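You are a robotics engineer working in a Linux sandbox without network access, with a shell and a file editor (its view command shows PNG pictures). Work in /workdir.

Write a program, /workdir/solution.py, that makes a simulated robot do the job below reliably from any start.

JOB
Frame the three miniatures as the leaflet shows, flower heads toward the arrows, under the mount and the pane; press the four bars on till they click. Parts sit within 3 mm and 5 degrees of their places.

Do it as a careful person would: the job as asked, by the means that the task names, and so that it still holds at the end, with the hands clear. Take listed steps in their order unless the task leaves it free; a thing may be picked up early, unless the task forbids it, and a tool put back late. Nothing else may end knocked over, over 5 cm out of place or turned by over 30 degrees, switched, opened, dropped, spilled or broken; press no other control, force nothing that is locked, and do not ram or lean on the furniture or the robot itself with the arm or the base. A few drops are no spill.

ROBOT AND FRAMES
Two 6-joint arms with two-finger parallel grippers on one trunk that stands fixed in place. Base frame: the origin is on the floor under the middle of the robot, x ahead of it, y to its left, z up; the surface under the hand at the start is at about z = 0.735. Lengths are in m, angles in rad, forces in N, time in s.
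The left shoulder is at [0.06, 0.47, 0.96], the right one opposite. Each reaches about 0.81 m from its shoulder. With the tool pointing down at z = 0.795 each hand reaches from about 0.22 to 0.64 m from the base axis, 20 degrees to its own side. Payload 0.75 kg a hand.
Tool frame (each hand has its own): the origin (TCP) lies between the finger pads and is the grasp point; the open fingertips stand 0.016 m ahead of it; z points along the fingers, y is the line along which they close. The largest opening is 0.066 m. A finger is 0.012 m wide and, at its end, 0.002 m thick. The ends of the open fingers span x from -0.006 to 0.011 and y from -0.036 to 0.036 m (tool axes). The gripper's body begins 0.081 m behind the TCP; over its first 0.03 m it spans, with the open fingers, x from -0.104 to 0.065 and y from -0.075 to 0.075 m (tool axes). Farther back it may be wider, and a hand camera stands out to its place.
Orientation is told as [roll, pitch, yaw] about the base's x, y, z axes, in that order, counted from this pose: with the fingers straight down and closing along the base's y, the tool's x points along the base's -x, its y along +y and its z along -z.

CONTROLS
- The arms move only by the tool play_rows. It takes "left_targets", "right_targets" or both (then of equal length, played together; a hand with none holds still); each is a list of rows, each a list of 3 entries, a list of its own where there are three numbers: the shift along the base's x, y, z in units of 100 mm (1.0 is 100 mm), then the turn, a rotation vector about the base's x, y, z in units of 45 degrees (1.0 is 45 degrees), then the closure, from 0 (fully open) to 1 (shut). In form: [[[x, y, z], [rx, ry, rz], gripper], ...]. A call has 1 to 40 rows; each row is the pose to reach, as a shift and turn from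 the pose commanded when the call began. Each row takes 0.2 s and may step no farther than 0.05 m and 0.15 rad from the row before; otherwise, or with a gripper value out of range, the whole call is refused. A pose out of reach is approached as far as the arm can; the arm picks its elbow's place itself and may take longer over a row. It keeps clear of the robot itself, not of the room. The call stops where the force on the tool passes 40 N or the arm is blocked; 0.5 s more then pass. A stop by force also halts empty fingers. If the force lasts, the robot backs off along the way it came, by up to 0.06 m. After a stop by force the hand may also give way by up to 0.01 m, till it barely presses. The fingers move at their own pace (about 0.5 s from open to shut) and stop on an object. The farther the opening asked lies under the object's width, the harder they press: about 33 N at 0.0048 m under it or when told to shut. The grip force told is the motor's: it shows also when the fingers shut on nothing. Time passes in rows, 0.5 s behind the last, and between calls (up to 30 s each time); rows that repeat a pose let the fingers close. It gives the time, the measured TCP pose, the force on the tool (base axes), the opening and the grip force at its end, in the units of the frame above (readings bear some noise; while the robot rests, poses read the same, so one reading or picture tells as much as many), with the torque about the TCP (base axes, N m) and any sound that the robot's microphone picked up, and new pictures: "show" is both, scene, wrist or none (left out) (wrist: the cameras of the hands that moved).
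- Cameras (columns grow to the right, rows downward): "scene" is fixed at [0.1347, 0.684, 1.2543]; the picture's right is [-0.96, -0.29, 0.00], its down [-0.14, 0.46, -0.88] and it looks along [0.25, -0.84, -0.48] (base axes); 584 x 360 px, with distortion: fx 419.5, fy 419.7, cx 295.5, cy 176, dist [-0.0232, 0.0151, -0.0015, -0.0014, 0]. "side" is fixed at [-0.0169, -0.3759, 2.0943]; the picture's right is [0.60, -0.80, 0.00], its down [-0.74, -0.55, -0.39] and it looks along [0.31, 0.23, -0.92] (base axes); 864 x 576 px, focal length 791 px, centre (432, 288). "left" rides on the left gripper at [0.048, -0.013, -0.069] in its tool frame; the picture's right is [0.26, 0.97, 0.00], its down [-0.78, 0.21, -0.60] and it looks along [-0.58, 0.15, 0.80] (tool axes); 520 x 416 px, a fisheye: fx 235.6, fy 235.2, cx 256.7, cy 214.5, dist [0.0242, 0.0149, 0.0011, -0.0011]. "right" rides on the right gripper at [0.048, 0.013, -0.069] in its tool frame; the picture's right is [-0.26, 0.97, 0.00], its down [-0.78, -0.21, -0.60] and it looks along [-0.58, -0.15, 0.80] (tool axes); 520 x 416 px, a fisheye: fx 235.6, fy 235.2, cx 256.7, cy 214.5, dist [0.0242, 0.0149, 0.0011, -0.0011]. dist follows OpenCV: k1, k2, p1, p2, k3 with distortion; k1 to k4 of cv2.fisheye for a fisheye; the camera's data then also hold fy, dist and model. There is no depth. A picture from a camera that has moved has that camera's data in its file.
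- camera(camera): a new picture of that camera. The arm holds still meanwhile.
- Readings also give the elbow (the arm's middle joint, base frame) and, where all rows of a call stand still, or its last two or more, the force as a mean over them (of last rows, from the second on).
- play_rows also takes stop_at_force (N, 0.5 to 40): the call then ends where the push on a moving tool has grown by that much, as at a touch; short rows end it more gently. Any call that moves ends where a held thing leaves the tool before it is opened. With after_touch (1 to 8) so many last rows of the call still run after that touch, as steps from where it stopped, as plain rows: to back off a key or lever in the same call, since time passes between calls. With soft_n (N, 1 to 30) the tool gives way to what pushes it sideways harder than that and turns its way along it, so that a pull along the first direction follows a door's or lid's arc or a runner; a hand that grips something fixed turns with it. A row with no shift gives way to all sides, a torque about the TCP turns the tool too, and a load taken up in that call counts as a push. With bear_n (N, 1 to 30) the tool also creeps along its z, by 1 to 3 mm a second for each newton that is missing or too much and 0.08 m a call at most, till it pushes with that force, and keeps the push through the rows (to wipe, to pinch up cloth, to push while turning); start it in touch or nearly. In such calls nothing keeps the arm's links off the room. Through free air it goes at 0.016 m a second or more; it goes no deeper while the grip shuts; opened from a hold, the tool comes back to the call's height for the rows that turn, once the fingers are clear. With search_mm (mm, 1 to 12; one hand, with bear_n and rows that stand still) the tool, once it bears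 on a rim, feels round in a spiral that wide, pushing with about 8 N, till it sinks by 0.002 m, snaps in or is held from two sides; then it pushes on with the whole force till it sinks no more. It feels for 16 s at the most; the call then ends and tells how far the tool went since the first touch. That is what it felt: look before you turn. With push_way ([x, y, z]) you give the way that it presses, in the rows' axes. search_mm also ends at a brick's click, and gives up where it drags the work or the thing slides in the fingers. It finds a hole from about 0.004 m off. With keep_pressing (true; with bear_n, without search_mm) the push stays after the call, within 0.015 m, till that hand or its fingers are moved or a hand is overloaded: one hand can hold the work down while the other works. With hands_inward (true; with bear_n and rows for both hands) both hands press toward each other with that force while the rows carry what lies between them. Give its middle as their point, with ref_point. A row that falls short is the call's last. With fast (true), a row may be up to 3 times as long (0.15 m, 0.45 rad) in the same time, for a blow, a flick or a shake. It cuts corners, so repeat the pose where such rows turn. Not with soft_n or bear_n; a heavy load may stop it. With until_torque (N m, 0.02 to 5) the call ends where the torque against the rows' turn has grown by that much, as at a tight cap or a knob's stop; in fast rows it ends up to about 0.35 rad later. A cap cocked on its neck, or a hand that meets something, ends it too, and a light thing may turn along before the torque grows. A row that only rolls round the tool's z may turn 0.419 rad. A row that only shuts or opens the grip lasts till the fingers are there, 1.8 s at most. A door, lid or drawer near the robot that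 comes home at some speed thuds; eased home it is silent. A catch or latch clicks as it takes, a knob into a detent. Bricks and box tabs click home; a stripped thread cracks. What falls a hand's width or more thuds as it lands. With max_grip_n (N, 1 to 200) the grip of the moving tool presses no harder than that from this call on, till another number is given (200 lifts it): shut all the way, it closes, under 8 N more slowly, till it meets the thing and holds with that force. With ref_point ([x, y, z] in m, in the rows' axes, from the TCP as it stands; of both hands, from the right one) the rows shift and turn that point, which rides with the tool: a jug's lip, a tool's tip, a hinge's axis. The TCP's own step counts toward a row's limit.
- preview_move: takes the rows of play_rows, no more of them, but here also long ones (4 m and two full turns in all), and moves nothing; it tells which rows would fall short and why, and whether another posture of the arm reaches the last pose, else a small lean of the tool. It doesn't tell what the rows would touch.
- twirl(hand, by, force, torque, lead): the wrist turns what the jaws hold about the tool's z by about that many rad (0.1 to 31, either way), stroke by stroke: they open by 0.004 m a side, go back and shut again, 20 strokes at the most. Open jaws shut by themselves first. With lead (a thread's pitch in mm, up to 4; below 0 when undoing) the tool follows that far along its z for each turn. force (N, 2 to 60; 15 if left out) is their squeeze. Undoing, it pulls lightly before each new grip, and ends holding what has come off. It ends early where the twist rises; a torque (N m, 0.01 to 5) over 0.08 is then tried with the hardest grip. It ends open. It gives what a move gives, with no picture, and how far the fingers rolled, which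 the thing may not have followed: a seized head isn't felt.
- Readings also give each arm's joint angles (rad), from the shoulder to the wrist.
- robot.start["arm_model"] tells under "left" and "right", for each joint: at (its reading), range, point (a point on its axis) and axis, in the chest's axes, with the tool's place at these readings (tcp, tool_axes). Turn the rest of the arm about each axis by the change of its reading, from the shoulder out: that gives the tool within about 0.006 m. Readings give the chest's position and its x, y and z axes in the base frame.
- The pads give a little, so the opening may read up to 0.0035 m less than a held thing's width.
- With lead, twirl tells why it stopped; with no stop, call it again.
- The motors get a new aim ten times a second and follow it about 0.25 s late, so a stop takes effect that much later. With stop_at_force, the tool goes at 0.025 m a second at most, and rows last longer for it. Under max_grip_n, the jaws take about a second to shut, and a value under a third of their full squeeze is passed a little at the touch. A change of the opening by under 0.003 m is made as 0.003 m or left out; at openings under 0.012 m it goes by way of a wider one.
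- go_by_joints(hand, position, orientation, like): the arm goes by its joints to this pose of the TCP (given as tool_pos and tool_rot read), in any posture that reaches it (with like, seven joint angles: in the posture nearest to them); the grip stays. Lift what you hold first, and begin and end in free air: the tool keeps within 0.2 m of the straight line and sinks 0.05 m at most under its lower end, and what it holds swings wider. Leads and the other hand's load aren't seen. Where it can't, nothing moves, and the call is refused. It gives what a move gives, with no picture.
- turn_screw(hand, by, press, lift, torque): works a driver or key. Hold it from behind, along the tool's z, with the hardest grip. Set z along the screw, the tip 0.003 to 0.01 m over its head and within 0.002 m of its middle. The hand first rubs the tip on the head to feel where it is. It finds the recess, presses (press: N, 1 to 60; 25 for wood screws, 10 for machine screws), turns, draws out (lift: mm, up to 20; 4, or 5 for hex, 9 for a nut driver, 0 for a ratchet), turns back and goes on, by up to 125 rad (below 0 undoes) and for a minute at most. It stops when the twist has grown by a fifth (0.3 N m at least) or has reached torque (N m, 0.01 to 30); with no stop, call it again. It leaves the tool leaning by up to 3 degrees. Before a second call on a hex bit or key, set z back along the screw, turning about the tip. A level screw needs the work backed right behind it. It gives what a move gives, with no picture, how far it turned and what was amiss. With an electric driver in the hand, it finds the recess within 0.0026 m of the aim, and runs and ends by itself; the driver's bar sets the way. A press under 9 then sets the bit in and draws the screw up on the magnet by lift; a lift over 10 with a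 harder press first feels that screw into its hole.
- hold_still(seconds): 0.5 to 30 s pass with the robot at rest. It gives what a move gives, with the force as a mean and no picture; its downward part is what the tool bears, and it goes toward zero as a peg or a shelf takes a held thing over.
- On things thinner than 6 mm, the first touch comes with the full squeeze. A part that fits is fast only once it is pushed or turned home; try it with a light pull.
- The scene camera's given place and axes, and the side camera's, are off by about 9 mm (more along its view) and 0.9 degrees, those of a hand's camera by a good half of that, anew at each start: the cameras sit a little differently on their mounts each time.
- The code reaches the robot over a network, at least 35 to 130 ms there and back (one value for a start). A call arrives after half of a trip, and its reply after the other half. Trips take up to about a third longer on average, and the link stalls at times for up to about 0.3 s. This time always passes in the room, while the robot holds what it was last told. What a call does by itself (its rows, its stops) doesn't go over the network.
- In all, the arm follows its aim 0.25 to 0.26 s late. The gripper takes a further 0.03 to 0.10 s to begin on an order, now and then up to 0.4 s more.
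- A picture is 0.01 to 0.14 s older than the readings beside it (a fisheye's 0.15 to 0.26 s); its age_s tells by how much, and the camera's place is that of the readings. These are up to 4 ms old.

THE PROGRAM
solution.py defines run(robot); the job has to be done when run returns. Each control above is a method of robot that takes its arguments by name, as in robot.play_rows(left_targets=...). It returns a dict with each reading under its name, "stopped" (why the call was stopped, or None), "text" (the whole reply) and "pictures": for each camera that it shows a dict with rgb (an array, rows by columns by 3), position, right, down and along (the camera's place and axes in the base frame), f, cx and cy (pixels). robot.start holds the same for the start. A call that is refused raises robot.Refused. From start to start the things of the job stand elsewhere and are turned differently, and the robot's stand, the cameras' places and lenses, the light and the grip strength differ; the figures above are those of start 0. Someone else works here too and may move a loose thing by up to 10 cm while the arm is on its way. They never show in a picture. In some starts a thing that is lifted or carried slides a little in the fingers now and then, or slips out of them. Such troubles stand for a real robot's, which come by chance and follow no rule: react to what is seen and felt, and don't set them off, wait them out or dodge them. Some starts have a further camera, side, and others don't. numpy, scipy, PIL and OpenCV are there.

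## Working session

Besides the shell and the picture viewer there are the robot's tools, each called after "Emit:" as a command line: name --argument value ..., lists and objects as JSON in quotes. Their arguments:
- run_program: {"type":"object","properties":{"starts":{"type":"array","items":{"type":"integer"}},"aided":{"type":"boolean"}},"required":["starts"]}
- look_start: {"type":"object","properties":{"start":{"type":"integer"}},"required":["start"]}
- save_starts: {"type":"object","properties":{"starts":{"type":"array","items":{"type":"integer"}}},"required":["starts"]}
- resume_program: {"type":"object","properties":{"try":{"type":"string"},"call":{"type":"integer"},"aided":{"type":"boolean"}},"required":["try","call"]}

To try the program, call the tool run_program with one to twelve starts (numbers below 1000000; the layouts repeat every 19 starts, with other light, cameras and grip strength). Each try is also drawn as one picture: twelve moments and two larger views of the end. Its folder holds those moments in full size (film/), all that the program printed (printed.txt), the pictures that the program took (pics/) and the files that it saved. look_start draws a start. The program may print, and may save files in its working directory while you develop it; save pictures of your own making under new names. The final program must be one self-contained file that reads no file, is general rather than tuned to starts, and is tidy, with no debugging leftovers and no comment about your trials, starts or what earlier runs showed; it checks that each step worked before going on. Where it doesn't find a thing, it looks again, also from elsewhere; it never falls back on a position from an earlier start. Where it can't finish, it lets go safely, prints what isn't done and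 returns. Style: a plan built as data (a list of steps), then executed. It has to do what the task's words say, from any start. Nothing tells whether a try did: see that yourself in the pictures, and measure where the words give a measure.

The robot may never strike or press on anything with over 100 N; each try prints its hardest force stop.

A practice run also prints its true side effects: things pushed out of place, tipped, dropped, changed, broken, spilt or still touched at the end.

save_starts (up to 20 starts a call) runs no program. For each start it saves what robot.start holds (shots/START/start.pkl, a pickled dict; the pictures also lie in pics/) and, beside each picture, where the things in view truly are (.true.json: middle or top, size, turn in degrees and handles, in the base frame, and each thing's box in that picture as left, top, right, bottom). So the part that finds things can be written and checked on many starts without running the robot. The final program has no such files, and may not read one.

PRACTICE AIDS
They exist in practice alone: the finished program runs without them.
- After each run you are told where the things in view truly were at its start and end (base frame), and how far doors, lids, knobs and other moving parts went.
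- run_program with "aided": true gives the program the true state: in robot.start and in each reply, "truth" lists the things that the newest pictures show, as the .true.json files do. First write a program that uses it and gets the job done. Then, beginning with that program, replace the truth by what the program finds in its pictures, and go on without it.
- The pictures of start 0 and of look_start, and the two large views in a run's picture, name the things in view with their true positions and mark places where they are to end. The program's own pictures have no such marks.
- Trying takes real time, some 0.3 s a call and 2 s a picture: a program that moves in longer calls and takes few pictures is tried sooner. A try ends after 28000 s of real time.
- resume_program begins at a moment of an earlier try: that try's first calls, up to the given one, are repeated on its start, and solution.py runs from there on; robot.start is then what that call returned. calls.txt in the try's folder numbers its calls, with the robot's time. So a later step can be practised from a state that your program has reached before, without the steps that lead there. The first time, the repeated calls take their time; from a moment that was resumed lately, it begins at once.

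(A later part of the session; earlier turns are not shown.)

```bash
cd /workdir; cat src/i_skills.py
```

```text
# ---------------------------------------------------------------- skills

TIP_POINTS = FINGERTIPS + np.array([(20, 0, 0), (-10, 17, 0), (-10, -17, 0)]) * MM


class Worker:
    """Looks, moves, picks, lays and presses."""

    def __init__(self, robot):
        self.scene, self.kit = Scene(), Kit()
        self.hands = [Hand(robot, self.scene, side) for side in ("left", "right")]
        self.clicks_counted = 0
        for fixed in (self.kit.table, self.kit.trunk):
            self.scene.put(fixed, fixed.rest, spread(0.01, 0.01))

    def clicks(self):
        return sum(hand.arm.snaps for hand in self.hands)

    def look(self, hand, *loose):
        """Takes a picture and follows the things in it, of which some may have moved. Gives it and their fits."""
        view, fits, load = hand.picture(), {}, hand.load()
        for thing in sorted(self.scene.things, key=lambda thing: (thing is not load, -len(thing.shape.boxes))):
            if len(thing.shape.points) and self.scene.knows(thing) and norm(gap(thing.now(), hand.now())[:3]) < 0.4:
                leeway = thing.lying(5, 3) if thing in loose else None
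                if thing is load:
                    leeway = spread([4, 0.2, 4], [1, 8, 1], inv(load.pose) @ pose(FINGERTIPS))
                fits[thing] = self.scene.track(hand, view, thing, leeway)
        return view, {thing: fit for thing, fit in fits.items() if fit}

    def lose(self, thing, reason):
        thing.lost_at, thing.seated = thing.now(), False
        self.scene.forget(thing)
        raise Trouble(f"the {thing.name} {reason}")

    def confirm(self, hand, thing):
        """Looks whether a thing is still in its place. One that was missed and then found there again is believed."""
        view, fits = self.look(hand, thing)
        invisible = not len(thing.shape.points) or (thing.shape.glassy and thing.framed)
        if not (thing.back_in_place() or invisible or (thing in fits and thing.confirmed(view, fits[thing]))):
            self.lose(thing, "is not where it was")

    def go(self, hand, path, free=True):
        arrived, part = hand.arm.follow(path, free), hand.load()
        reason = hand.arm.reply["stopped"] or "it could not reach its goal"
        if part and not arrived:
            self.jaws(hand, 0)
        if part and hand.arm.opening < part.width - 6 * MM:
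            self.lose(part, f"slipped out of the {hand.side} hand")
        if not arrived:
            hand.shunned.append(hand.chain.forward(path[-1] + hand.errors[:6])[0])
            raise Trouble(f"the {hand.side} hand stopped: {reason}")

    def steer(self, hand, goal, free=True):
        self.go(hand, joint_path(hand, line(hand.now(), goal), hand.arm.angles), free)

    def fly(self, hand, goal):
        path = flight(hand, goal)
        if path is None:
            hand.shunned.append(goal)
            raise Trouble(f"the {hand.side} hand has no clear way to its goal")
        self.go(hand, path)

    def park(self, hand):
        goal = pose((0.3, np.copysign(0.52, hand.chain.shoulder[1]), 0.92), leaning_down(0))
        if norm(gap(hand.now(), goal)[:3]) > 0.05:
            self.fly(hand, goal)

    def travel(self, hand, goal, opening=None):
        """Takes the other hand out of the way and this one to a pose, setting empty jaws on the way."""
        self.park(next(other for other in self.hands if other is not hand))
        if opening is not None and not hand.load():
            hand.arm.closure = 1 - opening / FULL_OPENING
        self.fly(hand, goal)

    def jaws(self, hand, opening):
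        hand.arm.closure = 1 - opening / FULL_OPENING
        hand.arm.play([hand.arm.aim])

    def nudge(self, hand, goal, points, free=True):
        """A small move by the joints that promise the least error at some points that ride with the tool.

        A joint that slides comes to rest a little off, the more so after a very short slide.
        """
        tool, rates = hand.now(), hand.error_rates()[:, :6]
        weights = np.array([1, 1, 0.5])
        rows = np.vstack([weights[:, None] * (tool[:3, :3] @ (rates[:3] + np.cross(rates[3:].T, point).T))
                          for point in points] + [0.08 * tool[:3, :3] @ rates[3:]])
        wanted = np.r_[((carry(goal, points) - carry(tool, points)) * weights).ravel(), 0.08 * gap(tool, goal)[3:]]
        options = []
        for chosen in itertools.product((0, 1), repeat=6):
            if any(chosen):
                step = np.linalg.lstsq(rows * chosen, wanted, rcond=1e-6)[0] * chosen
                slip = np.interp(np.abs(step), [0.001, 0.005], [0.0025, 0.0012]) * chosen
                options.append((norm(wanted - rows @ step) ** 2 + norm(rows * slip) ** 2, step))
        self.go(hand, [hand.arm.angles + min(options, key=lambda option: option[0])[1]], free)

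    def settle(self, hand, goal, points, sideways, upward, free=True):
        """Nudges the tool until some points that ride with it are near their goal. Tells whether they were at once."""
        for count in range(8):
            off = np.abs(carry(goal, points) - carry(hand.now(), points))
            if off[:, :2].max() < sideways and off[:, 2].max() < upward:
                break
            self.nudge(hand, goal, points, free)
        return count == 0

    def grasp(self, hand, thing, grip, width):
        """Comes down round a thing, looking on the way, and shuts the jaws where it has this width."""
        planned, opening = thing.now(), opening_for(width)
        top = thing.shape.size[2] - carry(grip, FINGERTIPS)[2] + 5 * MM * abs(grip[2, 0])
        points = carry(inv(grip), thing.shape.corners.clip(-0.05, 0.05))

        def over(height):
            return raised(thing.now() @ grip, height)

        self.travel(hand, over(0.075), opening)
        for height in (top + 0.02, top + 0.005):
            self.confirm(hand, thing)
            change = gap(planned, thing.now())
            if norm(change[:3]) > 0.015 or norm(change[3:]) > 8 * DEG:
                raise Trouble(f"the {thing.name} lies otherwise than it seemed from afar")
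            self.steer(hand, over(height))
        for height, upward in ((top + 0.004, 1.5 * MM), (0, 0.7 * MM), (0, 1 * MM)):
            self.settle(hand, over(height), points, 1.2 * MM, upward, free=height > 0)
            self.look(hand)
        self.jaws(hand, 0)
        if abs(hand.arm.opening - width + 1.5 * MM) > 3.5 * MM + 10 * MM * abs(grip[2, 1]):
            self.jaws(hand, opening)
            hand.shunned.append(hand.now())
            self.lose(thing, "was not caught by the jaws")

    def pick(self, part, leg):
        hand, roll = leg.hand, abs(leg.grip[2, 1]) / DEG
        self.grasp(hand, part, leg.grip, part.width)
        held = inv(hand.now()) @ part.now()
        held[1, 3] -= carry(held, part.shape.size * Z_AXIS / 2)[1]
        doubt = spread([0.8, 0.3, 0.8 + roll / 10], [0.8 + roll / 2, 1, 1], inv(held) @ pose(FINGERTIPS))
        self.scene.put(part, held, doubt, hand)
        self.look(hand)
        self.steer(hand, raised(hand.now(), 0.03))
        self.look(hand)

    def lay(self, part, leg):
        """Carries a held part over its place and lowers it, anew each time it lands on a rim. Tells whether it got down."""
        hand, framed = leg.hand, leg.support is self.kit.frame
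        rims, proud, play = (part.rims, part.proud, 0.5 * MM) if framed else ((0,), MM, 2.5 * MM)
        self.travel(hand, leg.over(part, rims[0] + 0.04))
        self.confirm(hand, leg.support)
        leg.check_grip(part)
        self.steer(hand, leg.over(part, rims[0] + 0.014))
        self.confirm(hand, leg.support)
        for along in np.array([0, 0, 0, 0, 0.6, -0.6, 0, 1, -1]) * MM:
            aim = replace(leg, place=leg.place @ pose(along * X_AXIS))
            rim = next((rim for rim in rims if part.misfit(aim.target())[2] > rim - 2 * MM), rims[-1])
            for _ in range(3):
                leg.check_grip(part)
                self.settle(hand, aim.over(part, rim + 0.0025), part.corners_held(), play, 1.3 * MM)
                self.look(hand)
                if part.misfit(aim.target())[0] < 1.4 * play:
                    break
            if self.lower(part, aim, rims[-1], proud, play):
                return True
        return False

    def lower(self, part, leg, rim, proud, play):
        """Lowers a part in short steps. Tells whether it is down, or at least too deep inside the rim to be lifted."""
        stalls = 0
        for _ in range(12):
            before = part.misfit(leg.target())[1]
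            self.nudge(leg.hand, leg.over(part, max(before - 3 * MM, proud - MM)), part.corners_held(), free=False)
            self.scene.loosen(self.kit.frame, spread([0.2, 0.2, 0], [0, 0, 0.1]))
            self.look(leg.hand, leg.support)
            aside, lowest, highest = part.misfit(leg.target())
            inside = (lowest + highest) / 2 < rim - 1.8 * MM and rim > proud + 2 * MM
            if highest < proud + 1.3 * MM if inside else (highest < proud + 2.5 * MM and aside < 1.5 * play):
                return True
            stalls += lowest > before - 0.7 * MM
            if leg.slid(part) or stalls >= (6 if inside else 2):
                break
        return inside

    def release(self, part, leg):
        """Opens the jaws, rises and looks how the part lies."""
        hand = leg.hand
        self.jaws(hand, min(part.opening, part.width + 8 * MM))
        at = inv(leg.target()) @ part.now()
        self.scene.put(part, leg.place @ flat(*at[:2, 3], 0, yaw_of(at)), spread([0.7, 0.7, 1.5], [1.5, 1, 1]), leg.support)
        part.seated, part.lost_at = part.framed, None
        self.steer(hand, raised(hand.now(), 0.035))
        self.confirm(hand, part)
        aside, _, highest = part.misfit(leg.target())
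        part.seated = part.framed and (part.shape.glassy or (aside < 2.2 * MM and highest < part.proud + 3.3 * MM))

    def put_down(self, part):
        for places in (resting_places, free_places):
            leg = route(self.scene, part, places(self.scene, self.kit, part))[1]
            if leg:
                self.lay(part, leg)
                return self.release(part, leg)
        raise Trouble(f"there is no place to put the {part.name} down")

    def let_go(self, hand):
        """Lowers what the hand holds onto whatever is beneath it, and opens the jaws."""
        part, drops = hand.load(), np.arange(0, 0.4, 2 * MM)
        points = carry_all(np.array([raised(hand.now(), -drop) for drop in drops]),
                           np.vstack([hand.bulk(), carry(part.pose, part.shape.points)]))
        drop = drops[(distances(points, self.scene.besides(part)).min(1) < 2 * MM).argmax()]
        hand.arm.follow(joint_path(hand, line(hand.now(), raised(hand.now(), -drop)), hand.arm.angles), free=False)
        self.jaws(hand, part.opening)
        self.scene.put(part, part.now(), part.lying(5, 3))

    def touch(self, hand, axes, thing, point):
        """Sets the shut fingertips down lightly on a point of the frame or of a thing in it. Gives their height."""
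        def over(height):
            return raised(touching(carry(thing.now(), point), axes), height)

        self.travel(hand, over(0.04), TOUCH_OPENING)
        self.confirm(hand, self.kit.frame)
        self.steer(hand, over(0.014))
        self.look(hand)
        self.settle(hand, over(0.006), TIP_POINTS, 1.2 * MM, 1.5 * MM)
        for height in (0.002, -0.002, -0.004):
            self.nudge(hand, over(height), TIP_POINTS, free=False)
        return carry(hand.now(), FINGERTIPS)[2] - self.kit.frame.now()[2, 3]

    def rub(self, hand, shifts):
        """Moves the fingertips along a level track while they bear on what they touch, leading them where they lag."""
        start = hand.now()
        for shift in shifts:
            goal, lead = pose(shift) @ start, -3 * MM * Z_AXIS
            for _ in range(3):
                self.steer(hand, pose(lead) @ goal, free=False)
                lag = gap(hand.now(), goal)[:3] * (1, 1, 0)
                if norm(lag) < MM:
                    break
                lead = lead + lag.clip(-3 * MM, 3 * MM)

    def rub_about(self, hand, size):
        """Rubs to and fro across and along the frame, so that a part that lies on a rim drops in."""
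        track = np.array([(0, 1, 0), (0, -1, 0), (0, 0, 0), (1, 0, 0), (-1, 0, 0), (0, 0, 0)])
        self.rub(hand, size * track @ self.kit.frame.now()[:3, :3].T)

    def bear_down(self, hand):
        """Pushes straight down, harder and harder, until there is a click. Tells whether there was one."""
        arm, snaps, start, aim = hand.arm, hand.arm.snaps, hand.now(), hand.arm.aim
        for _ in range(13):
            drift = carry(hand.now(), FINGERTIPS) - carry(start, FINGERTIPS)
            aim = pose((-0.7 * drift[0], -0.7 * drift[1], -3 * MM)) @ aim
            if arm.snaps > snaps or norm(drift) > 6 * MM or not arm.play([aim]):
                break
        return arm.snaps > snaps

    def lift_off(self, hand):
        self.steer(hand, raised(hand.now(), 0.035))
        self.scene.loosen(self.kit.frame, spread([1.5, 1.5, 0], [0, 0, 0.8]))
        self.confirm(hand, self.kit.frame)
```

```bash
cd /workdir; cat src/h_plan.py; cat src/g_move.py; cat w/dbg.py
```

```text
# ---------------------------------------------------------------- choosing hands, grips and resting places

LEG_COST = 10.0
TOUCH_OPENING = 4 * MM


class Trouble(Exception):
    """Something did not go as meant; the step may be tried again."""


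@dataclass
class Leg:
    """One carry of a part: by which hand, in which grip, and to which pose on which thing."""
    hand: Hand
    grip: np.ndarray
    support: Thing
    place: np.ndarray

    def target(self):
        return self.support.now() @ self.place

    def over(self, part, height):
        """The tool's pose that holds the part so high above its target."""
        return raised(self.target(), height) @ inv(part.pose)

    def slid(self, part):
        """Whether the held part has left this grip."""
        slide = six_of(pose(-FINGERTIPS) @ part.pose @ self.grip @ pose(FINGERTIPS))
        return norm(slide[:3]) > 2.5 * MM or norm(slide[3:]) > 5 * DEG

    def check_grip(self, part):
        if self.slid(part):
            raise Trouble(f"the {part.name} slid in the jaws")


def strain(hand, wrists):
    """A cost for how far the arm has to stretch; endless beyond its reach."""
    reach = norm(wrists - hand.chain.shoulder, axis=-1)
    return np.where(reach > LONGEST_REACH, np.inf, (np.maximum(reach - 0.52, 0) / 0.03) ** 2)


def hindrance(tools, opening, things):
    """A cost for how near the gripper comes to the things; endless where it would run into them."""
    fingers, body = (carry_all(tools, points) for points in gripper_points(opening))
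    by_fingers, by_body = distances(fingers + 2 * MM * Z_AXIS, things).min(-1), distances(body, things).min(-1)
    cost = np.interp(by_fingers / MM, (-2, 0, 0.8, 2, 3), (120, 14, 4, 1, 0))
    cost += (np.maximum(20 * MM - by_body, 0) / (6 * MM)) ** 2
    return np.where((by_fingers < -2 * MM) | (by_body < 8 * MM), np.inf, cost)


def mistrust(hand, tools):
    """A cost for poses like those where this hand was in trouble."""
    cost = np.zeros(len(tools))
    for tool in hand.shunned:
        near = norm(tools[:, :2, 3] - tool[:2, 3], axis=1) < 0.03
        cost += 6 * near * np.exp(-(norm(tools[:, :3, :3] - tool[:3, :3], axis=(1, 2)) / 0.25) ** 2)
    return cost


def free_places(scene, kit, part):
    """The level places on the table or on a board that have room for a part."""
    others, cell = scene.besides(part, kit.table, kit.trunk), 5 * MM
    grid = lattice(np.arange(0.1, 0.8, cell), np.arange(-0.7, 0.7, cell), [TABLE])[:, :, 0]
    level = np.where(distances(grid + 3 * MM * Z_AXIS, others) < 2 * MM, 6 * MM, 0)
    level[(distances(grid + 14 * MM * Z_AXIS, others) < 7 * MM) | (grid[..., 0] < kit.front)] = np.nan
    places = np.array([flat(x, y, TABLE, yaw) for x, y, yaw in itertools.product(
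        np.arange(0.26, 0.6, 0.02), np.arange(-0.3, 0.31, 0.02), np.arange(8) * np.pi / 4)])
    footprint = lattice(*(np.linspace(-half, half, int(half / cell) + 2) for half in part.shape.size[:2] + 6 * MM), [0])
    cells = np.rint((carry_all(places, footprint.reshape(-1, 3)) - grid[0, 0]) / cell).astype(int)
    heights = level[cells[..., 0], cells[..., 1]]
    return [(kit.table, inv(kit.table.now()) @ raised(place, height[0]))
            for place, height in zip(places, heights) if np.ptp(height) == 0]


def resting_places(scene, kit, part):
    """Where a part can be put down and taken anew: on the free stands and, but for a sheet, on level places."""
    others = [other for other in kit.parts if other in scene.besides(part)]
    stands = [(board, stand) for board in kit.boards if board in scene.things and len(board.shape.boxes) > 1
              for stand in part.stands if distances(carry(board.now() @ stand, part.shape.points), others).min() > 4 * MM]
    return stands if isinstance(part, Sheet) else stands + free_places(scene, kit, part)


def cheapest_chain(cost, awkward, final):
    """The cheapest chain of up to three legs from place 0 to a final place, given a cost for each place and hold.

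    Gives its cost and its legs as (from, hold, to).
    """
    to_go, choices = np.where(final, 0, np.inf), []
    for _ in range(3):
        onward = cost + to_go[:, None]
        totals = cost + onward.min(0) + awkward + LEG_COST
        choices.append((totals.argmin(1), onward.argmin(0)))
        to_go = np.where(final, 0, totals.min(1))
    place, chain = 0, []
    for holds, ends in reversed(choices):
        if not final[place]:
            chain.append((place, holds[place], ends[holds[place]]))
            place = chain[-1][2]
    return to_go[0], chain


def effort(hands, tools, opening, things):
    """For each hand, a cost for taking each of the tool's poses."""
    return hindrance(tools, opening, things) + [strain(hand, hand.chain.wrist(tools)) + mistrust(hand, tools) for hand in hands]


def route(scene, part, goals, rests=()):
    """The cost and the first leg of the easiest way to one of the goals, by way of resting places if need be."""
    places, hands, others = [(part, np.eye(4)), *goals, *rests], scene.hands, scene.besides(part)
    poses = np.array([support.now() @ place for support, place in places])
    final = np.isin(np.arange(len(places)), 1 + np.arange(len(goals)))
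    grips, awkward = leaning_grips(part.holds())
    held = part.holder in hands
    if held:
        grips, awkward = np.vstack([grips, [inv(part.pose)]]), np.r_[awkward, 3]
    cost = np.stack([strain(hand, carry_all(poses, hand.chain.wrist(grips))) for hand in hands], 1)
    if held:
        cost[0], rolls = np.inf, np.zeros(cost.shape[1:])
        cost[0, hands.index(part.holder), -1] = -3
    else:
        rolled = np.array([effort(hands, poses[0] @ part.rolled(grips, roll), part.opening, others) + (roll / (4 * DEG)) ** 2
                           for roll in part.rolls])
        cost[0], rolls = rolled.min(0), np.take(part.rolls, rolled.argmin(0))
    weighed, tried = {0}, {(0, side, len(grips) - 1) for side in (0, 1) if held}

    def grip_at(place, side, grip):
        return part.rolled(grips[grip], rolls[side, grip] * (place == 0))

    while True:
        total, chain = cheapest_chain(cost.reshape(len(places), -1), np.tile(awkward, len(hands)), final)
        if np.isinf(total):
            return total, None
        stops = [(place, *divmod(hold, len(grips))) for start, hold, end in chain for place in (start, end)]
        unweighed = {stop[0] for stop in stops} - weighed
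        if unweighed:
            for place in unweighed:
                cost[place] = effort(hands, poses[place] @ grips, part.opening, others)
            weighed |= unweighed
        elif tried.issuperset(stops):
            return total, Leg(hands[stops[0][1]], grip_at(*stops[0]), *places[stops[1][0]])
        else:
            for stop in set(stops) - tried:
                if not hands[stop[1]].can_take(poses[stop[0]] @ grip_at(*stop), part.opening):
                    cost[stop] = np.inf
            tried.update(stops)


def touching(point, axes):
    """The tool's pose with the lowest edge of its shut fingertips at a point."""
    return pose(point - axes @ (FINGERTIPS + X_AXIS * np.clip(-40 * MM * axes[2, 0], -5 * MM, 5 * MM)), axes)


def easiest(scene, tools, opening, awkward):
    """The hand that takes all poses of a column of the tool's poses most easily, and that column."""
    cost = np.max([effort(scene.hands, row, opening, scene.things) for row in tools], 0) + awkward
    for side, hand in enumerate(scene.hands):
        away = tools[0] - hand.now()
        cost[side] += 0.3 * norm(away[:, :3, :3], axis=(1, 2)) + 3 * norm(away[:, :3, 3], axis=1)
    for side, column in zip(*np.unravel_index(np.argsort(cost, None), cost.shape)):
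        if cost[side, column] < np.inf and all(scene.hands[side].can_take(tool, opening) for tool in tools[:, column]):
            return scene.hands[side], column
    raise Trouble("no hand gets there")


def toucher(scene, points):
    """The hand, and the tool's axes, that suit best to push down on some points with the shut fingertips."""
    turns = np.array(list(itertools.product(np.arange(12) * 30 * DEG, LEANS[LEANS >= 0])))
    axes = np.array([leaning_down(*angles) for angles in turns])
    tools = np.array([[raised(touching(point, each), 5 * MM) for each in axes] for point in points])
    hand, column = easiest(scene, tools, TOUCH_OPENING, (turns[:, 1] / (12 * DEG)) ** 2)
    return hand, axes[column]
# ---------------------------------------------------------------- paths

CRUISE = TABLE + 0.07
LONGEST_REACH = 0.587


def distances(points, things, farthest=0.03):
    """How far each point lies from the nearest of the things, up to a limit."""
    least = np.full(points.shape[:-1], farthest)
    for thing in things:
        local = carry(inv(thing.now()), points)
        near = ((local > thing.shape.hull[0] - farthest) & (local < thing.shape.hull[-1] + farthest)).all(-1)
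        least[near] = np.minimum(least[near], thing.shape.distance(local[near]))
    return least


def joint_path(hand, tools, angles):
    path = [angles]
    for tool in tools:
        path.append(hand.angles_for(tool, path[-1]))
    return path[1:]


def line(start, goal, step=0.02):
    way = gap(start, goal)
    count = max(2, int(max(norm(way[:3]) / step, norm(way[3:]) / 0.12)) + 1)
    return [moved(start, way * k / count) for k in range(1, count + 1)]


def arc(chain, start, goal, bulge, long_way):
    """Poses along an arc round the shoulder that bulges along x, with the hand spinning the short or the long way."""
    ends = []
    for tool in (start, goal):
        wrist = chain.wrist(tool) - chain.shoulder
        ends.append(np.array([np.hypot(*wrist[:2]), np.arctan2(wrist[1], wrist[0]), wrist[2], heading(tool)]))
    leans = [turn(-Z_AXIS * heading(tool)) @ tool[:3, :3] for tool in (start, goal)]
    lean = turn_of(leans[1] @ leans[0].T)
    way = ends[1] - ends[0]
    way[3] = wrapped(way[3]) - long_way * np.copysign(2 * np.pi, wrapped(way[3]))
    length = norm(way[:3] * [1, 0.6, 1]) + 3 * abs(bulge)
    count = int(max(length / 0.04, np.hypot(way[3], norm(lean)) / 0.13)) + 2
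    tools = []
    for share in np.arange(1, count + 1) / count:
        radius, bearing, height, yaw = ends[0] + share * way
        axes = turn(Z_AXIS * yaw) @ turn(lean * share) @ leans[0]
        ahead = radius * np.cos(bearing) + bulge * np.sin(np.pi * share) ** 0.6
        wrist = chain.shoulder + [ahead, radius * np.sin(bearing), height]
        tools.append(pose(wrist + chain.hand_length * axes[:, 2], axes))
    return np.array(tools)


def flight(hand, goal):
    """The joint path up, over and down to a pose that keeps clearest of the things. None if there is none."""
    start, bulk, obstacles = hand.now(), hand.bulk(), hand.scene.besides(hand.load())
    over = [raised(tool, max(0, CRUISE - carry(tool, bulk)[:, 2].min())) for tool in (start, goal)]
    rise = line(start, over[0]) if over[0][2, 3] > start[2, 3] + 2 * MM else []
    fall = line(over[1], goal) if over[1][2, 3] > goal[2, 3] + 2 * MM else []
    options = []
    for bulge, long_way in itertools.product((0, -0.04, 0.04, -0.09, 0.09, -0.15), (False, True)):
        tools = arc(hand.chain, *over, bulge, long_way)
        room = distances(carry_all(tools, bulk), obstacles).min(1)
        reach = norm(hand.chain.wrist(tools) - hand.chain.shoulder, axis=1)
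        if room.min() > min(0.004, room[0] - MM, room[-1] - MM) and reach.max() < LONGEST_REACH + 0.012:
            options.append((len(tools) + (np.maximum(0.025 - room, 0) ** 2).sum() / 0.005 ** 2, tools))
    for _, tools in sorted(options, key=lambda option: option[0]):
        path = joint_path(hand, [*rise, *tools, *fall], hand.arm.angles)
        if all(hand.chain.room(angles) > 0 for angles in path[len(rise):]):
            return path
    return None
import pickle,time,re,traceback
np.set_printoptions(suppress=True,precision=1,linewidth=220)
import builtins
_log=open('log.txt','w')
def print(*a,**k):
    k.pop('file',None); builtins.print(*a,file=_log,flush=True,**k)
    if len(a)==1 and isinstance(a[0],str) and re.match('[a-zA-Z]',a[0]): builtins.print(a[0][-900:])
def draw(v,items,s=2,gamma=.7):
    im=cv2.resize((255*(v.rgb[...,::-1].clip(0,255)/255)**gamma).astype(np.uint8),None,fx=s,fy=s,interpolation=cv2.INTER_CUBIC)
    for sh,at,hid in items:
        idx,px,n,c,w=v.edges(sh,at,hid)
        if not len(idx): continue
        o,st=v.steps(px,n,c,2,1.0); ok=((np.abs(o)<.7)&(st>0)).any(1)
        for p,k in zip(px,ok): cv2.circle(im,tuple(np.rint(((p+.5)*s-.5)*16).astype(int)),14,(0,255,0) if k else (0,0,255),-1,cv2.LINE_AA,4)
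    return im
DBG=dict(n=0,fits=[],leg=None,part=None,phase='',t=0,calls=0,truth={},nudges=0)
nm=lambda t:''.join(w[:(1 if w in('first','second','one','other') else 5)] for w in t.name.split()[:2] if w!='miniature')
_match=Scene.match
def match(self,hand,view,thing,extra=0,start=None):
    fit,acc=_match(self,hand,view,thing,extra,start); rec=[thing,fit,self.hiders(hand,thing),False,six_of(inv(self.sight(hand,thing)[0])@fit.pose),np.ndim(extra)>0]
    DBG['fits'].append(rec)
    def accept(): rec[3]=True; acc()
    return fit,accept
Scene.match=match
_look=Worker.look
def look(self,hand,*a):
    DBG['fits']=[]; view,fits=_look(self,hand,*a); DBG['n']+=1; n=DBG['n']
    recs=[r for r in DBG['fits'] if (fits[r[0]] is r[1] if r[0] in fits else not r[5])]
    s=' '.join('%s%s%s:%d/%.2f%s%s'%(nm(t),'' if ok else '=' if t in fits else '!','W'*wide,f.found,f.share,'x%.2f'%f.crosswise if f.crosswise<.8 and(t in a or t.holder is hand) else '','' if max(norm(e[:3])*1e3,norm(e[3:])/DEG)<1 else '(%.1fmm,%.1fd)'%(norm(e[:3])*1e3,norm(e[3:])/DEG)) for t,f,h,ok,e,wide in recs if t in a or t is DBG['part'] or t is self.kit.frame and f.found>6 or f.found>20 and (not ok or max(norm(e[:3])*1e3,norm(e[3:])/DEG)>2))
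    print(' L%d t=%.0f c%d n%d %s'%(n,DBG['t'],DBG['calls'],DBG['nudges'],s),end=''); DBG['nudges']=0
    p,leg=DBG['part'],DBG['leg']
    if DBG['phase'] in('pick','lay','release'):
        if p.holder is hand: e=six_of(inv(leg.grip)@inv(p.pose)); print('\n     held',e[:3]*1e3,e[3:]/DEG,end='')
        elif DBG['phase']=='pick': e=gap(p.now()@leg.grip,hand.now()); print('\n     tool',e[:3]*1e3,e[3:]/DEG,end='')
        if DBG['phase']!='pick': e=six_of(inv(leg.target())@p.now()); print('  part',e[:3]*1e3,e[3:]/DEG,'F',np.array(hand.arm.reply[hand.side+'_contact_force']),end='')
        print(' w %.1f'%(hand.arm.opening*1e3),end='')
    print()
    cv2.imwrite('L%03d.jpg'%n,draw(view,[(t.sought,f.pose,h) for t,f,h,ok,e,wide in recs]))
    pickle.dump(dict(lens=DBG['W'].hands[0].robot.start['pictures'][hand.side]|dict(rgb=None),seated={p.name:p.pose for p in self.kit.parts if p.fast},side=hand.side,camera=hand.camera(),tool=hand.now(),opening=hand.arm.opening,mount=hand.lens.mount,call=DBG['calls'],things={t.name:(t.now(),t.holder and getattr(t.holder,'name','hand')) for t in self.scene.things},rgb=cv2.imencode('.png',view.rgb.astype(np.uint8))[1]),open('L%03d.pkl'%n,'wb'))
    return view,fits
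Worker.look=look
def wrap(name):
    f=getattr(Worker,name)
    def g(self,part,leg):
        DBG.update(part=part,leg=leg,phase=name)
        if name!='release': print('==',name,part.name,leg.hand.side,'grip',leg.grip[:3,3]*1e3,'lean %.0f roll %.0f'%(np.arcsin(leg.grip[2,0])/DEG,np.arcsin(leg.grip[2,1])/DEG),'on',leg.support.name,'from',part.now()[:3,3]*1e3,'to',leg.target()[:3,3]*1e3)
        try: return f(self,part,leg)
        finally: DBG['phase']=''
    setattr(Worker,name,g)
for _n in('pick','lay','release'): wrap(_n)
_touch=Worker.touch
def touch(self,hand,axes,thing,point):
    print('== touch',thing.name,point*1e3,hand.side,'lean %.0f'%(np.arccos(-axes[2,2])/DEG)); DBG['phase']='touch'; z=_touch(self,hand,axes,thing,point)
    print('   tips',carry(inv(thing.now())@hand.now(),FINGERTIPS)*1e3,'z %.2f'%(z*1e3),'F',hand.arm.reply[hand.side+'_contact_force']); DBG.update(phase='push',p0=hand.now(),hand=hand); return z
Worker.touch=touch
_lower=Worker.lower
def lower(self,*a): ok=_lower(self,*a); print('   ->lower',ok); return ok
Worker.lower=lower
_rub=Worker.rub
def rub(self,*a): print('   RUB',end=''); _rub(self,*a)
Worker.rub=rub
_lift=Worker.lift_off
def lift_off(self,hand): DBG['phase']=''; print(); _lift(self,hand)
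Worker.lift_off=lift_off
_nudge=Worker.nudge
def nudge(self,*a,**k): DBG['nudges']+=1; _nudge(self,*a,**k)
Worker.nudge=nudge
_disc=Scene.discover
def discover(self,hand,view,thing,*a,**k):
    ok=_disc(self,hand,view,thing,*a,**k)
    if ok: print('   found',thing.name,thing.now()[:3,3]*1e3,'%.0f'%(yaw_of(thing.now())/DEG),'tilt %.0f'%(np.arccos(thing.now()[2,2])/DEG))
    return ok
Scene.discover=discover
_hues=Leaflet.hues
def hues(self,view,at): h=_hues(self,view,at); print('   hues',(h*100).round(0).tolist()); return h
Leaflet.hues=hues
class Spy:
    def __init__(s,r): s.r=r; s.start=r.start; s.Refused=r.Refused
    def __getattr__(s,n):
        def f(**k):
            rep=getattr(s.r,n)(**k); DBG['calls']+=1; DBG['t']=rep.get('t',DBG['t'])
            for l in rep['text'].split('\n'):
                if re.search('heard|stopped|short by',l): print('   >> c%d'%DBG['calls'],l[:200])
            for t in rep.get('truth',()) if n=='camera' else ():
                key=t['name']; c=np.array(t['centre']); old=DBG['truth'].setdefault(key,[])
                if all(norm(c-o)>.006 for o in old):
                    held=DBG['part'] is not None and isinstance(DBG['part'].holder,Hand) and DBG['part'].name.split()[-2:][0] in key and DBG['part'] in DBG['W'].scene.things
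                    if len(old)>=1+('bar' in key and 'board' not in key) and not held: print('   TRUTH',key,c*1e3,t['yaw'],t['tilt'])
                    if not held: old.append(c)
            return rep
        return f
_take=Arm.take
def take(self,reply):
    _take(self,reply)
    if DBG['phase']=='push' and DBG['hand'].arm is self: print('  ',gap(DBG['p0'],DBG['hand'].now())[:3]*1e3,'%.0fN'%reply[self.side+'_contact_force'][2],end='')
Arm.take=take
_init=Worker.__init__
def init(self,robot): _init(self,robot); DBG['W']=self
Worker.__init__=init
_run=run
def run(robot):
    t0=time.time()
    try: _run(Spy(robot))
    except Exception: print(traceback.format_exc())
    print('robot time %.0f real %.0f cpu %.0f looks %d'%(DBG['t'],time.time()-t0,time.process_time(),DBG['n']))
```

Emit:
run_program --starts '[92,76]' --aided true

```text
start 92: the program ran to its end; ended at 913 s after 888 calls; force stops 0; side effects: none; picture: runs/016_start92/film.png
truly, at the start (base frame, m): triple picture frame middle [0.588, -0.03, 0.751], turned -89.0 degrees; pink cosmos miniature middle [0.457, 0.164, 0.749], turned -88.0 degrees; purple agapanthus miniature middle [0.453, 0.324, 0.749], turned -88.0 degrees; yellow daisy miniature middle [0.455, 0.244, 0.749], turned -88.0 degrees; green window mount middle [0.54, 0.246, 0.75], turned -88.0 degrees; clear pane middle [0.63, 0.249, 0.75], turned -88.0 degrees; long frame bar middle [0.421, -0.139, 0.744], turned 79.0 degrees; long frame bar middle [0.575, -0.32, 0.747], turned -90.0 degrees; short frame bar middle [0.389, -0.287, 0.741], turned 78.0 degrees; short frame bar middle [0.39, -0.375, 0.741], turned -118.0 degrees; board for pictures middle [0.54, 0.246, 0.742], turned -88.0 degrees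; board for frame bars middle [0.55, -0.32, 0.738], turned -90.0 degrees
truly, at the end (base frame, m): triple picture frame middle [0.516, -0.029, 0.751], turned -89.0 degrees; pink cosmos miniature middle [0.514, 0.031, 0.752], turned -89.0 degrees; purple agapanthus miniature middle [0.515, -0.028, 0.752], turned -89.0 degrees; yellow daisy miniature middle [0.516, -0.089, 0.752], turned -89.0 degrees; green window mount middle [0.516, -0.029, 0.756], turned -89.0 degrees; clear pane middle [0.516, -0.03, 0.758], turned -89.0 degrees; long frame bar middle [0.479, -0.029, 0.767], turned 91.0 degrees; long frame bar middle [0.553, -0.028, 0.767], turned -89.0 degrees; short frame bar middle [0.517, -0.131, 0.767], turned 91.0 degrees; short frame bar middle [0.514, 0.073, 0.767], turned 91.0 degrees; board for frame bars middle [0.55, -0.32, 0.738], turned -90.0 degrees; board for pictures middle [0.54, 0.246, 0.742], turned -88.0 degrees
lay the first short bar in: the first short bar does not go in from this grip
Done.
robot time 913 real 1313 cpu 162 looks 258

start 76: the program ran to its end; ended at 647 s after 598 calls; force stops 0; side effects: none; picture: runs/016_start76/film.png
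truly, at the start (base frame, m): triple picture frame middle [0.453, -0.128, 0.751], turned -82.0 degrees; pink cosmos miniature middle [0.368, 0.078, 0.749], turned -83.0 degrees; purple agapanthus miniature middle [0.348, 0.237, 0.749], turned -83.0 degrees; yellow daisy miniature middle [0.358, 0.157, 0.749], turned -83.0 degrees; green window mount middle [0.442, 0.168, 0.75], turned -83.0 degrees; clear pane middle [0.532, 0.179, 0.75], turned -83.0 degrees; long frame bar middle [0.557, -0.261, 0.746], turned -92.0 degrees; long frame bar middle [0.454, -0.428, 0.747], turned -97.0 degrees; short frame bar middle [0.684, -0.451, 0.741], turned -102.0 degrees; short frame bar middle [0.338, -0.13, 0.741], turned 25.0 degrees; board for frame bars middle [0.429, -0.425, 0.738], turned -97.0 degrees; leaflet middle [0.672, -0.135, 0.882], turned -90.0 degrees; board for pictures middle [0.442, 0.168, 0.742], turned -83.0 degrees
truly, at the end (base frame, m): triple picture frame middle [0.454, -0.126, 0.751], turned -81.0 degrees; pink cosmos miniature middle [0.444, -0.066, 0.752], turned -81.0 degrees; purple agapanthus miniature middle [0.454, -0.127, 0.752], turned -81.0 degrees; yellow daisy miniature middle [0.464, -0.186, 0.752], turned -81.0 degrees; green window mount middle [0.454, -0.125, 0.756], turned -81.0 degrees; clear pane middle [0.455, -0.126, 0.758], turned -81.0 degrees; long frame bar middle [0.491, -0.121, 0.767], turned -81.0 degrees; long frame bar middle [0.418, -0.132, 0.767], turned -81.0 degrees; short frame bar middle [0.439, -0.025, 0.767], turned -82.0 degrees; short frame bar middle [0.47, -0.227, 0.767], turned 98.0 degrees; board for frame bars middle [0.429, -0.425, 0.738], turned -97.0 degrees; board for pictures middle [0.442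, 0.168, 0.742], turned -83.0 degrees
Done.
robot time 647 real 864 cpu 117 looks 182
```

View /workdir/runs/016_start92/film.png

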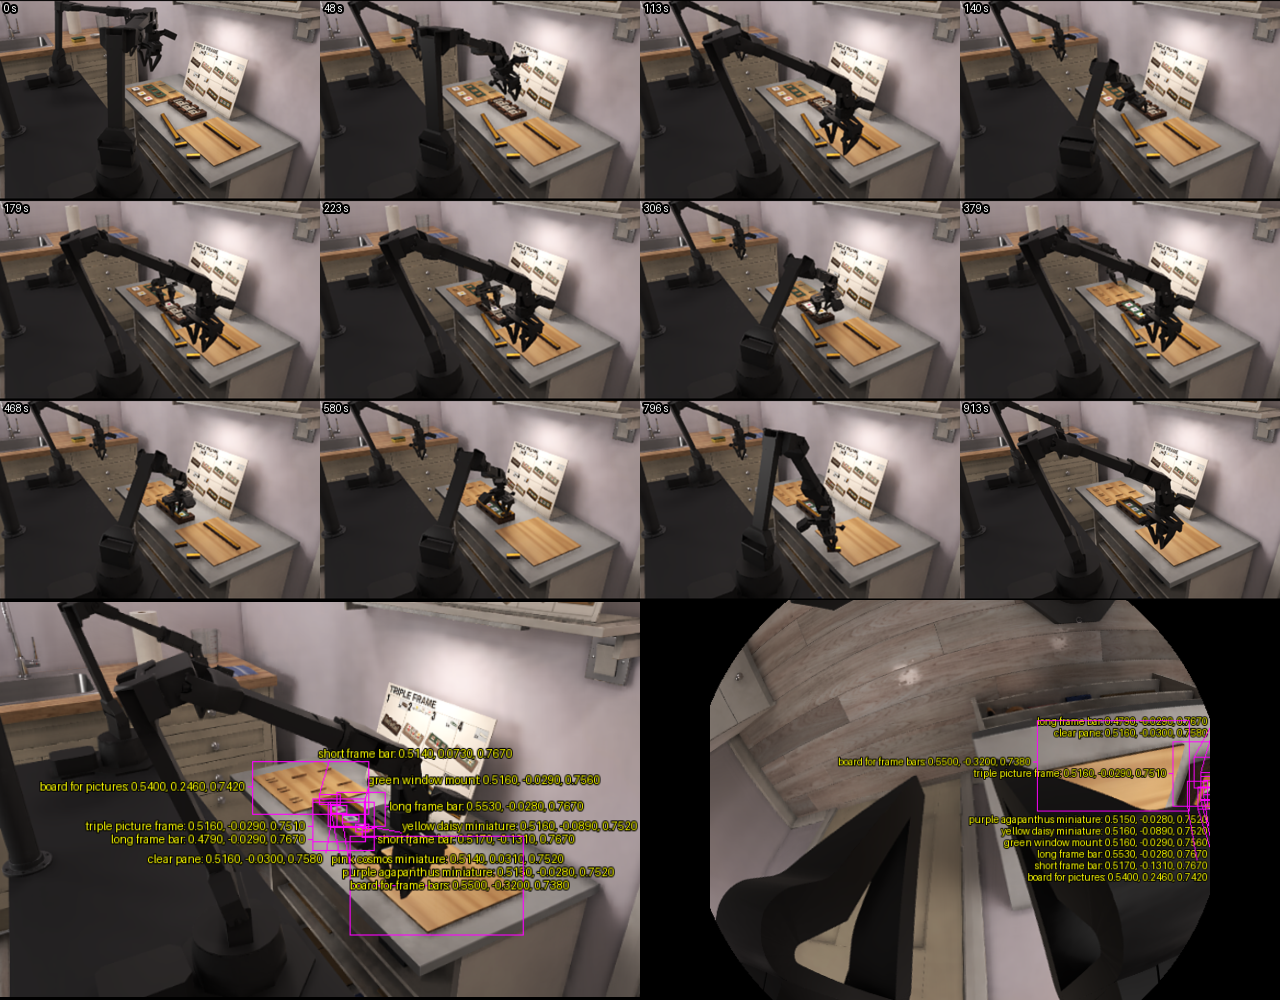

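```bash
cd /workdir; grep -nE '^==|^[a-zA-Z]|lower|RUB|TRUTH|>>' runs/016_start92/log.txt | cut -c1-190
```

```text
32:   TRUTH triple picture frame [513. -29. 751.] -89.0 0
34:== pick pink miniature left grip [-7.2  0.  16.2] lean 25 roll 0 on frame from [450.5 167.8 745.9] to [506.9  35.4 749. ]
49:== lay pink miniature left grip [-7.1  0.  15.9] lean 25 roll -0 on frame from [450.6 169.5 771.7] to [507.1  35.3 749.1]
62:   ->lower True
63:   TRUTH pink cosmos miniature [512.  30. 752.] -90.0 0
65:== pick purple miniature left grip [-6.3  0.  15. ] lean 35 roll 0 on frame from [445.4 328.6 745.8] to [508.9 -24.8 749.2]
80:== lay purple miniature left grip [-6.6  0.1 15.2] lean 35 roll 0 on frame from [444.9 328.9 772.6] to [508.9 -24.8 749.2]
95:   ->lower False
106:   ->lower True
107:   TRUTH purple agapanthus miniature [514. -29. 752.] -89.0 0
109:== pick yellow miniature left grip [-6.5  0.  17.2] lean 10 roll 0 on table from [447.9 248.3 745.9] to [400.  20. 735.]
124:== lay yellow miniature left grip [-6.4  0.1 16.5] lean 10 roll 0 on table from [446.3 248.7 777.7] to [400.  20. 735.]
133:   ->lower True
134:   TRUTH yellow daisy miniature [406.  16. 738.] -90.0 0
136:== pick yellow miniature right grip [ 6.   0.  16.6] lean 20 roll 0 on frame from [399.9  19.3 734.5] to [509.4 -84.9 749.2]
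151:== lay yellow miniature right grip [ 6.7  0.1 15.8] lean 20 roll -0 on frame from [398.1  17.8 755.4] to [509.4 -84.9 749.3]
166:   ->lower True
167:   TRUTH yellow daisy miniature [516. -89. 752.] -89.0 0
169:== pick mount left grip [-68.3   0.   11.5] lean 30 roll 0 on frame from [532.1 250.3 749.5] to [509.  -25.  755.2]
184:== lay mount left grip [-66.9   0.1  13.1] lean 29 roll -0 on frame from [529.2 249.7 771. ] to [509.  -25.  755.2]
193:   ->lower True
194:   TRUTH green window mount [516. -29. 756.] -89.0 0
196:== pick pane left grip [-71.3   0.   12.5] lean 30 roll 0 on frame from [622.2 253.4 749.3] to [509.5 -25.  757.2]
211:== lay pane left grip [-70.5   0.5  13.7] lean 30 roll -0 on frame from [621.5 254.2 775.1] to [509.5 -25.  757.2]
222:   ->lower True
223:   TRUTH clear pane [516. -30. 760.] -90.0 1
225:== touch frame [ 30. -39.  25.] right lean 20
229:== touch frame [ 0.  0. 24.] right lean 20
235:== pick first long bar right grip [73.2  0.  19. ] lean 10 roll 0 on frame from [ 418.2 -135.8  737.7] to [472.7 -25.7 760.5]
250:== lay first long bar right grip [72.3 -0.2 19.4] lean 9 roll 0 on frame from [ 417.1 -136.   765.5] to [472.7 -25.6 760.5]
259:   ->lower True
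260:   TRUTH long frame bar [478. -29. 768.] 90.0 0
262:== touch first long bar [ 0.   0.  13.2] right lean 15
266:   [ 0.5  0.5 -0.1] 8N   [ 1.6  1.6 -0.3] 9N   >> c407 heard: snap
269:== pick second long bar right grip [78.   0.  17.5] lean 30 roll 0 on frame from [ 571.3 -315.7  741.1] to [546.5 -24.2 760.5]
284:== lay second long bar right grip [77.6 -0.2 17.5] lean 30 roll 0 on frame from [ 571.3 -316.5  767.7] to [546.5 -24.2 760.5]
309:   ->lower True
310:   TRUTH long frame bar [553. -28. 768.] -90.0 0
312:== touch second long bar [ 0.   0.  13.2] right lean 25
316:   [ 0.4  0.3 -0.5] 8N   [ 0.5  0.5 -0.5] 9N   [ 1.2  0.7 -0.7] 11N   >> c477 heard: snap
319:== pick first short bar right grip [-8.6  0.  19. ] lean 10 roll 0 on frame from [ 385.2 -284.   734.9] to [ 511.7 -127.   760.5]
334:== lay first short bar right grip [-7.8  0.1 18.6] lean 11 roll 0 on frame from [ 387.8 -282.8  764.9] to [ 511.8 -127.1  760.5]
347:   ->lower False
358:   ->lower False
367:   ->lower False
376:   ->lower False
387:   ->lower False
400:   ->lower False
411:   ->lower False
426:   ->lower False
437:   ->lower False
438:== lay first short bar right grip [-7.2 -0.  18.8] lean 11 roll -0 on table from [ 512.6 -126.5  771.8] to [ 400. -300.  735.]
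447:   ->lower True
448:   TRUTH short frame bar [ 404. -303.  741.] 179.0 0
450:lay the first short bar in: the first short bar does not go in from this grip
451:== pick first short bar right grip [-8.6  0.  19. ] lean 10 roll 0 on frame from [ 400.1 -300.3  736.1] to [ 512.4 -127.1  760.5]
466:== lay first short bar right grip [-8.2  0.1 19.8] lean 10 roll 0 on frame from [ 400.8 -300.3  765.2] to [ 512.3 -127.   760.5]
481:   ->lower True
482:   TRUTH short frame bar [ 517. -131.  768.] 92.0 0
484:== touch first short bar [ 0.   0.  13.2] right lean 10
488:   [ 0.3  0.2 -0.2] 7N   [ 0.9  0.8 -0.4] 9N   [ 1.1  0.9 -0.6] 12N   >> c757 heard: snap
491:== pick second short bar right grip [-8.6  0.  19. ] lean 10 roll 0 on table from [ 387.5 -371.8  734.9] to [400. -20. 735.]
506:== lay second short bar right grip [-8.6  0.1 19.1] lean 11 roll 0 on table from [ 389.1 -372.1  768.7] to [400. -20. 735.]
515:   ->lower True
516:   TRUTH short frame bar [407. -23. 741.] 0.0 0
518:== pick second short bar left grip [13.2  0.  18.4] lean 20 roll 0 on frame from [401.  -19.4 735.6] to [507.9  77.2 760.3]
533:== lay second short bar left grip [13.1  0.  19.8] lean 21 roll 0 on frame from [399.4 -18.4 758.3] to [508.   77.2 760.3]
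550:   ->lower False
559:   ->lower True
560:   TRUTH short frame bar [514.  73. 768.] 90.0 0
562:== touch second short bar [ 0.   0.  13.2] left lean 15
566:   [ 0.3 -0.3 -0.2] 7N   [ 0.6 -0.6 -0.3] 10N   [ 1.7 -1.5 -0.3] 11N   [ 1.9 -1.8 -1.2] 16N   [ 1.8 -1.7 -1.2] 16N   >> c885 heard: snap
569:Done.
570:robot time 913 real 1313 cpu 162 looks 258
```

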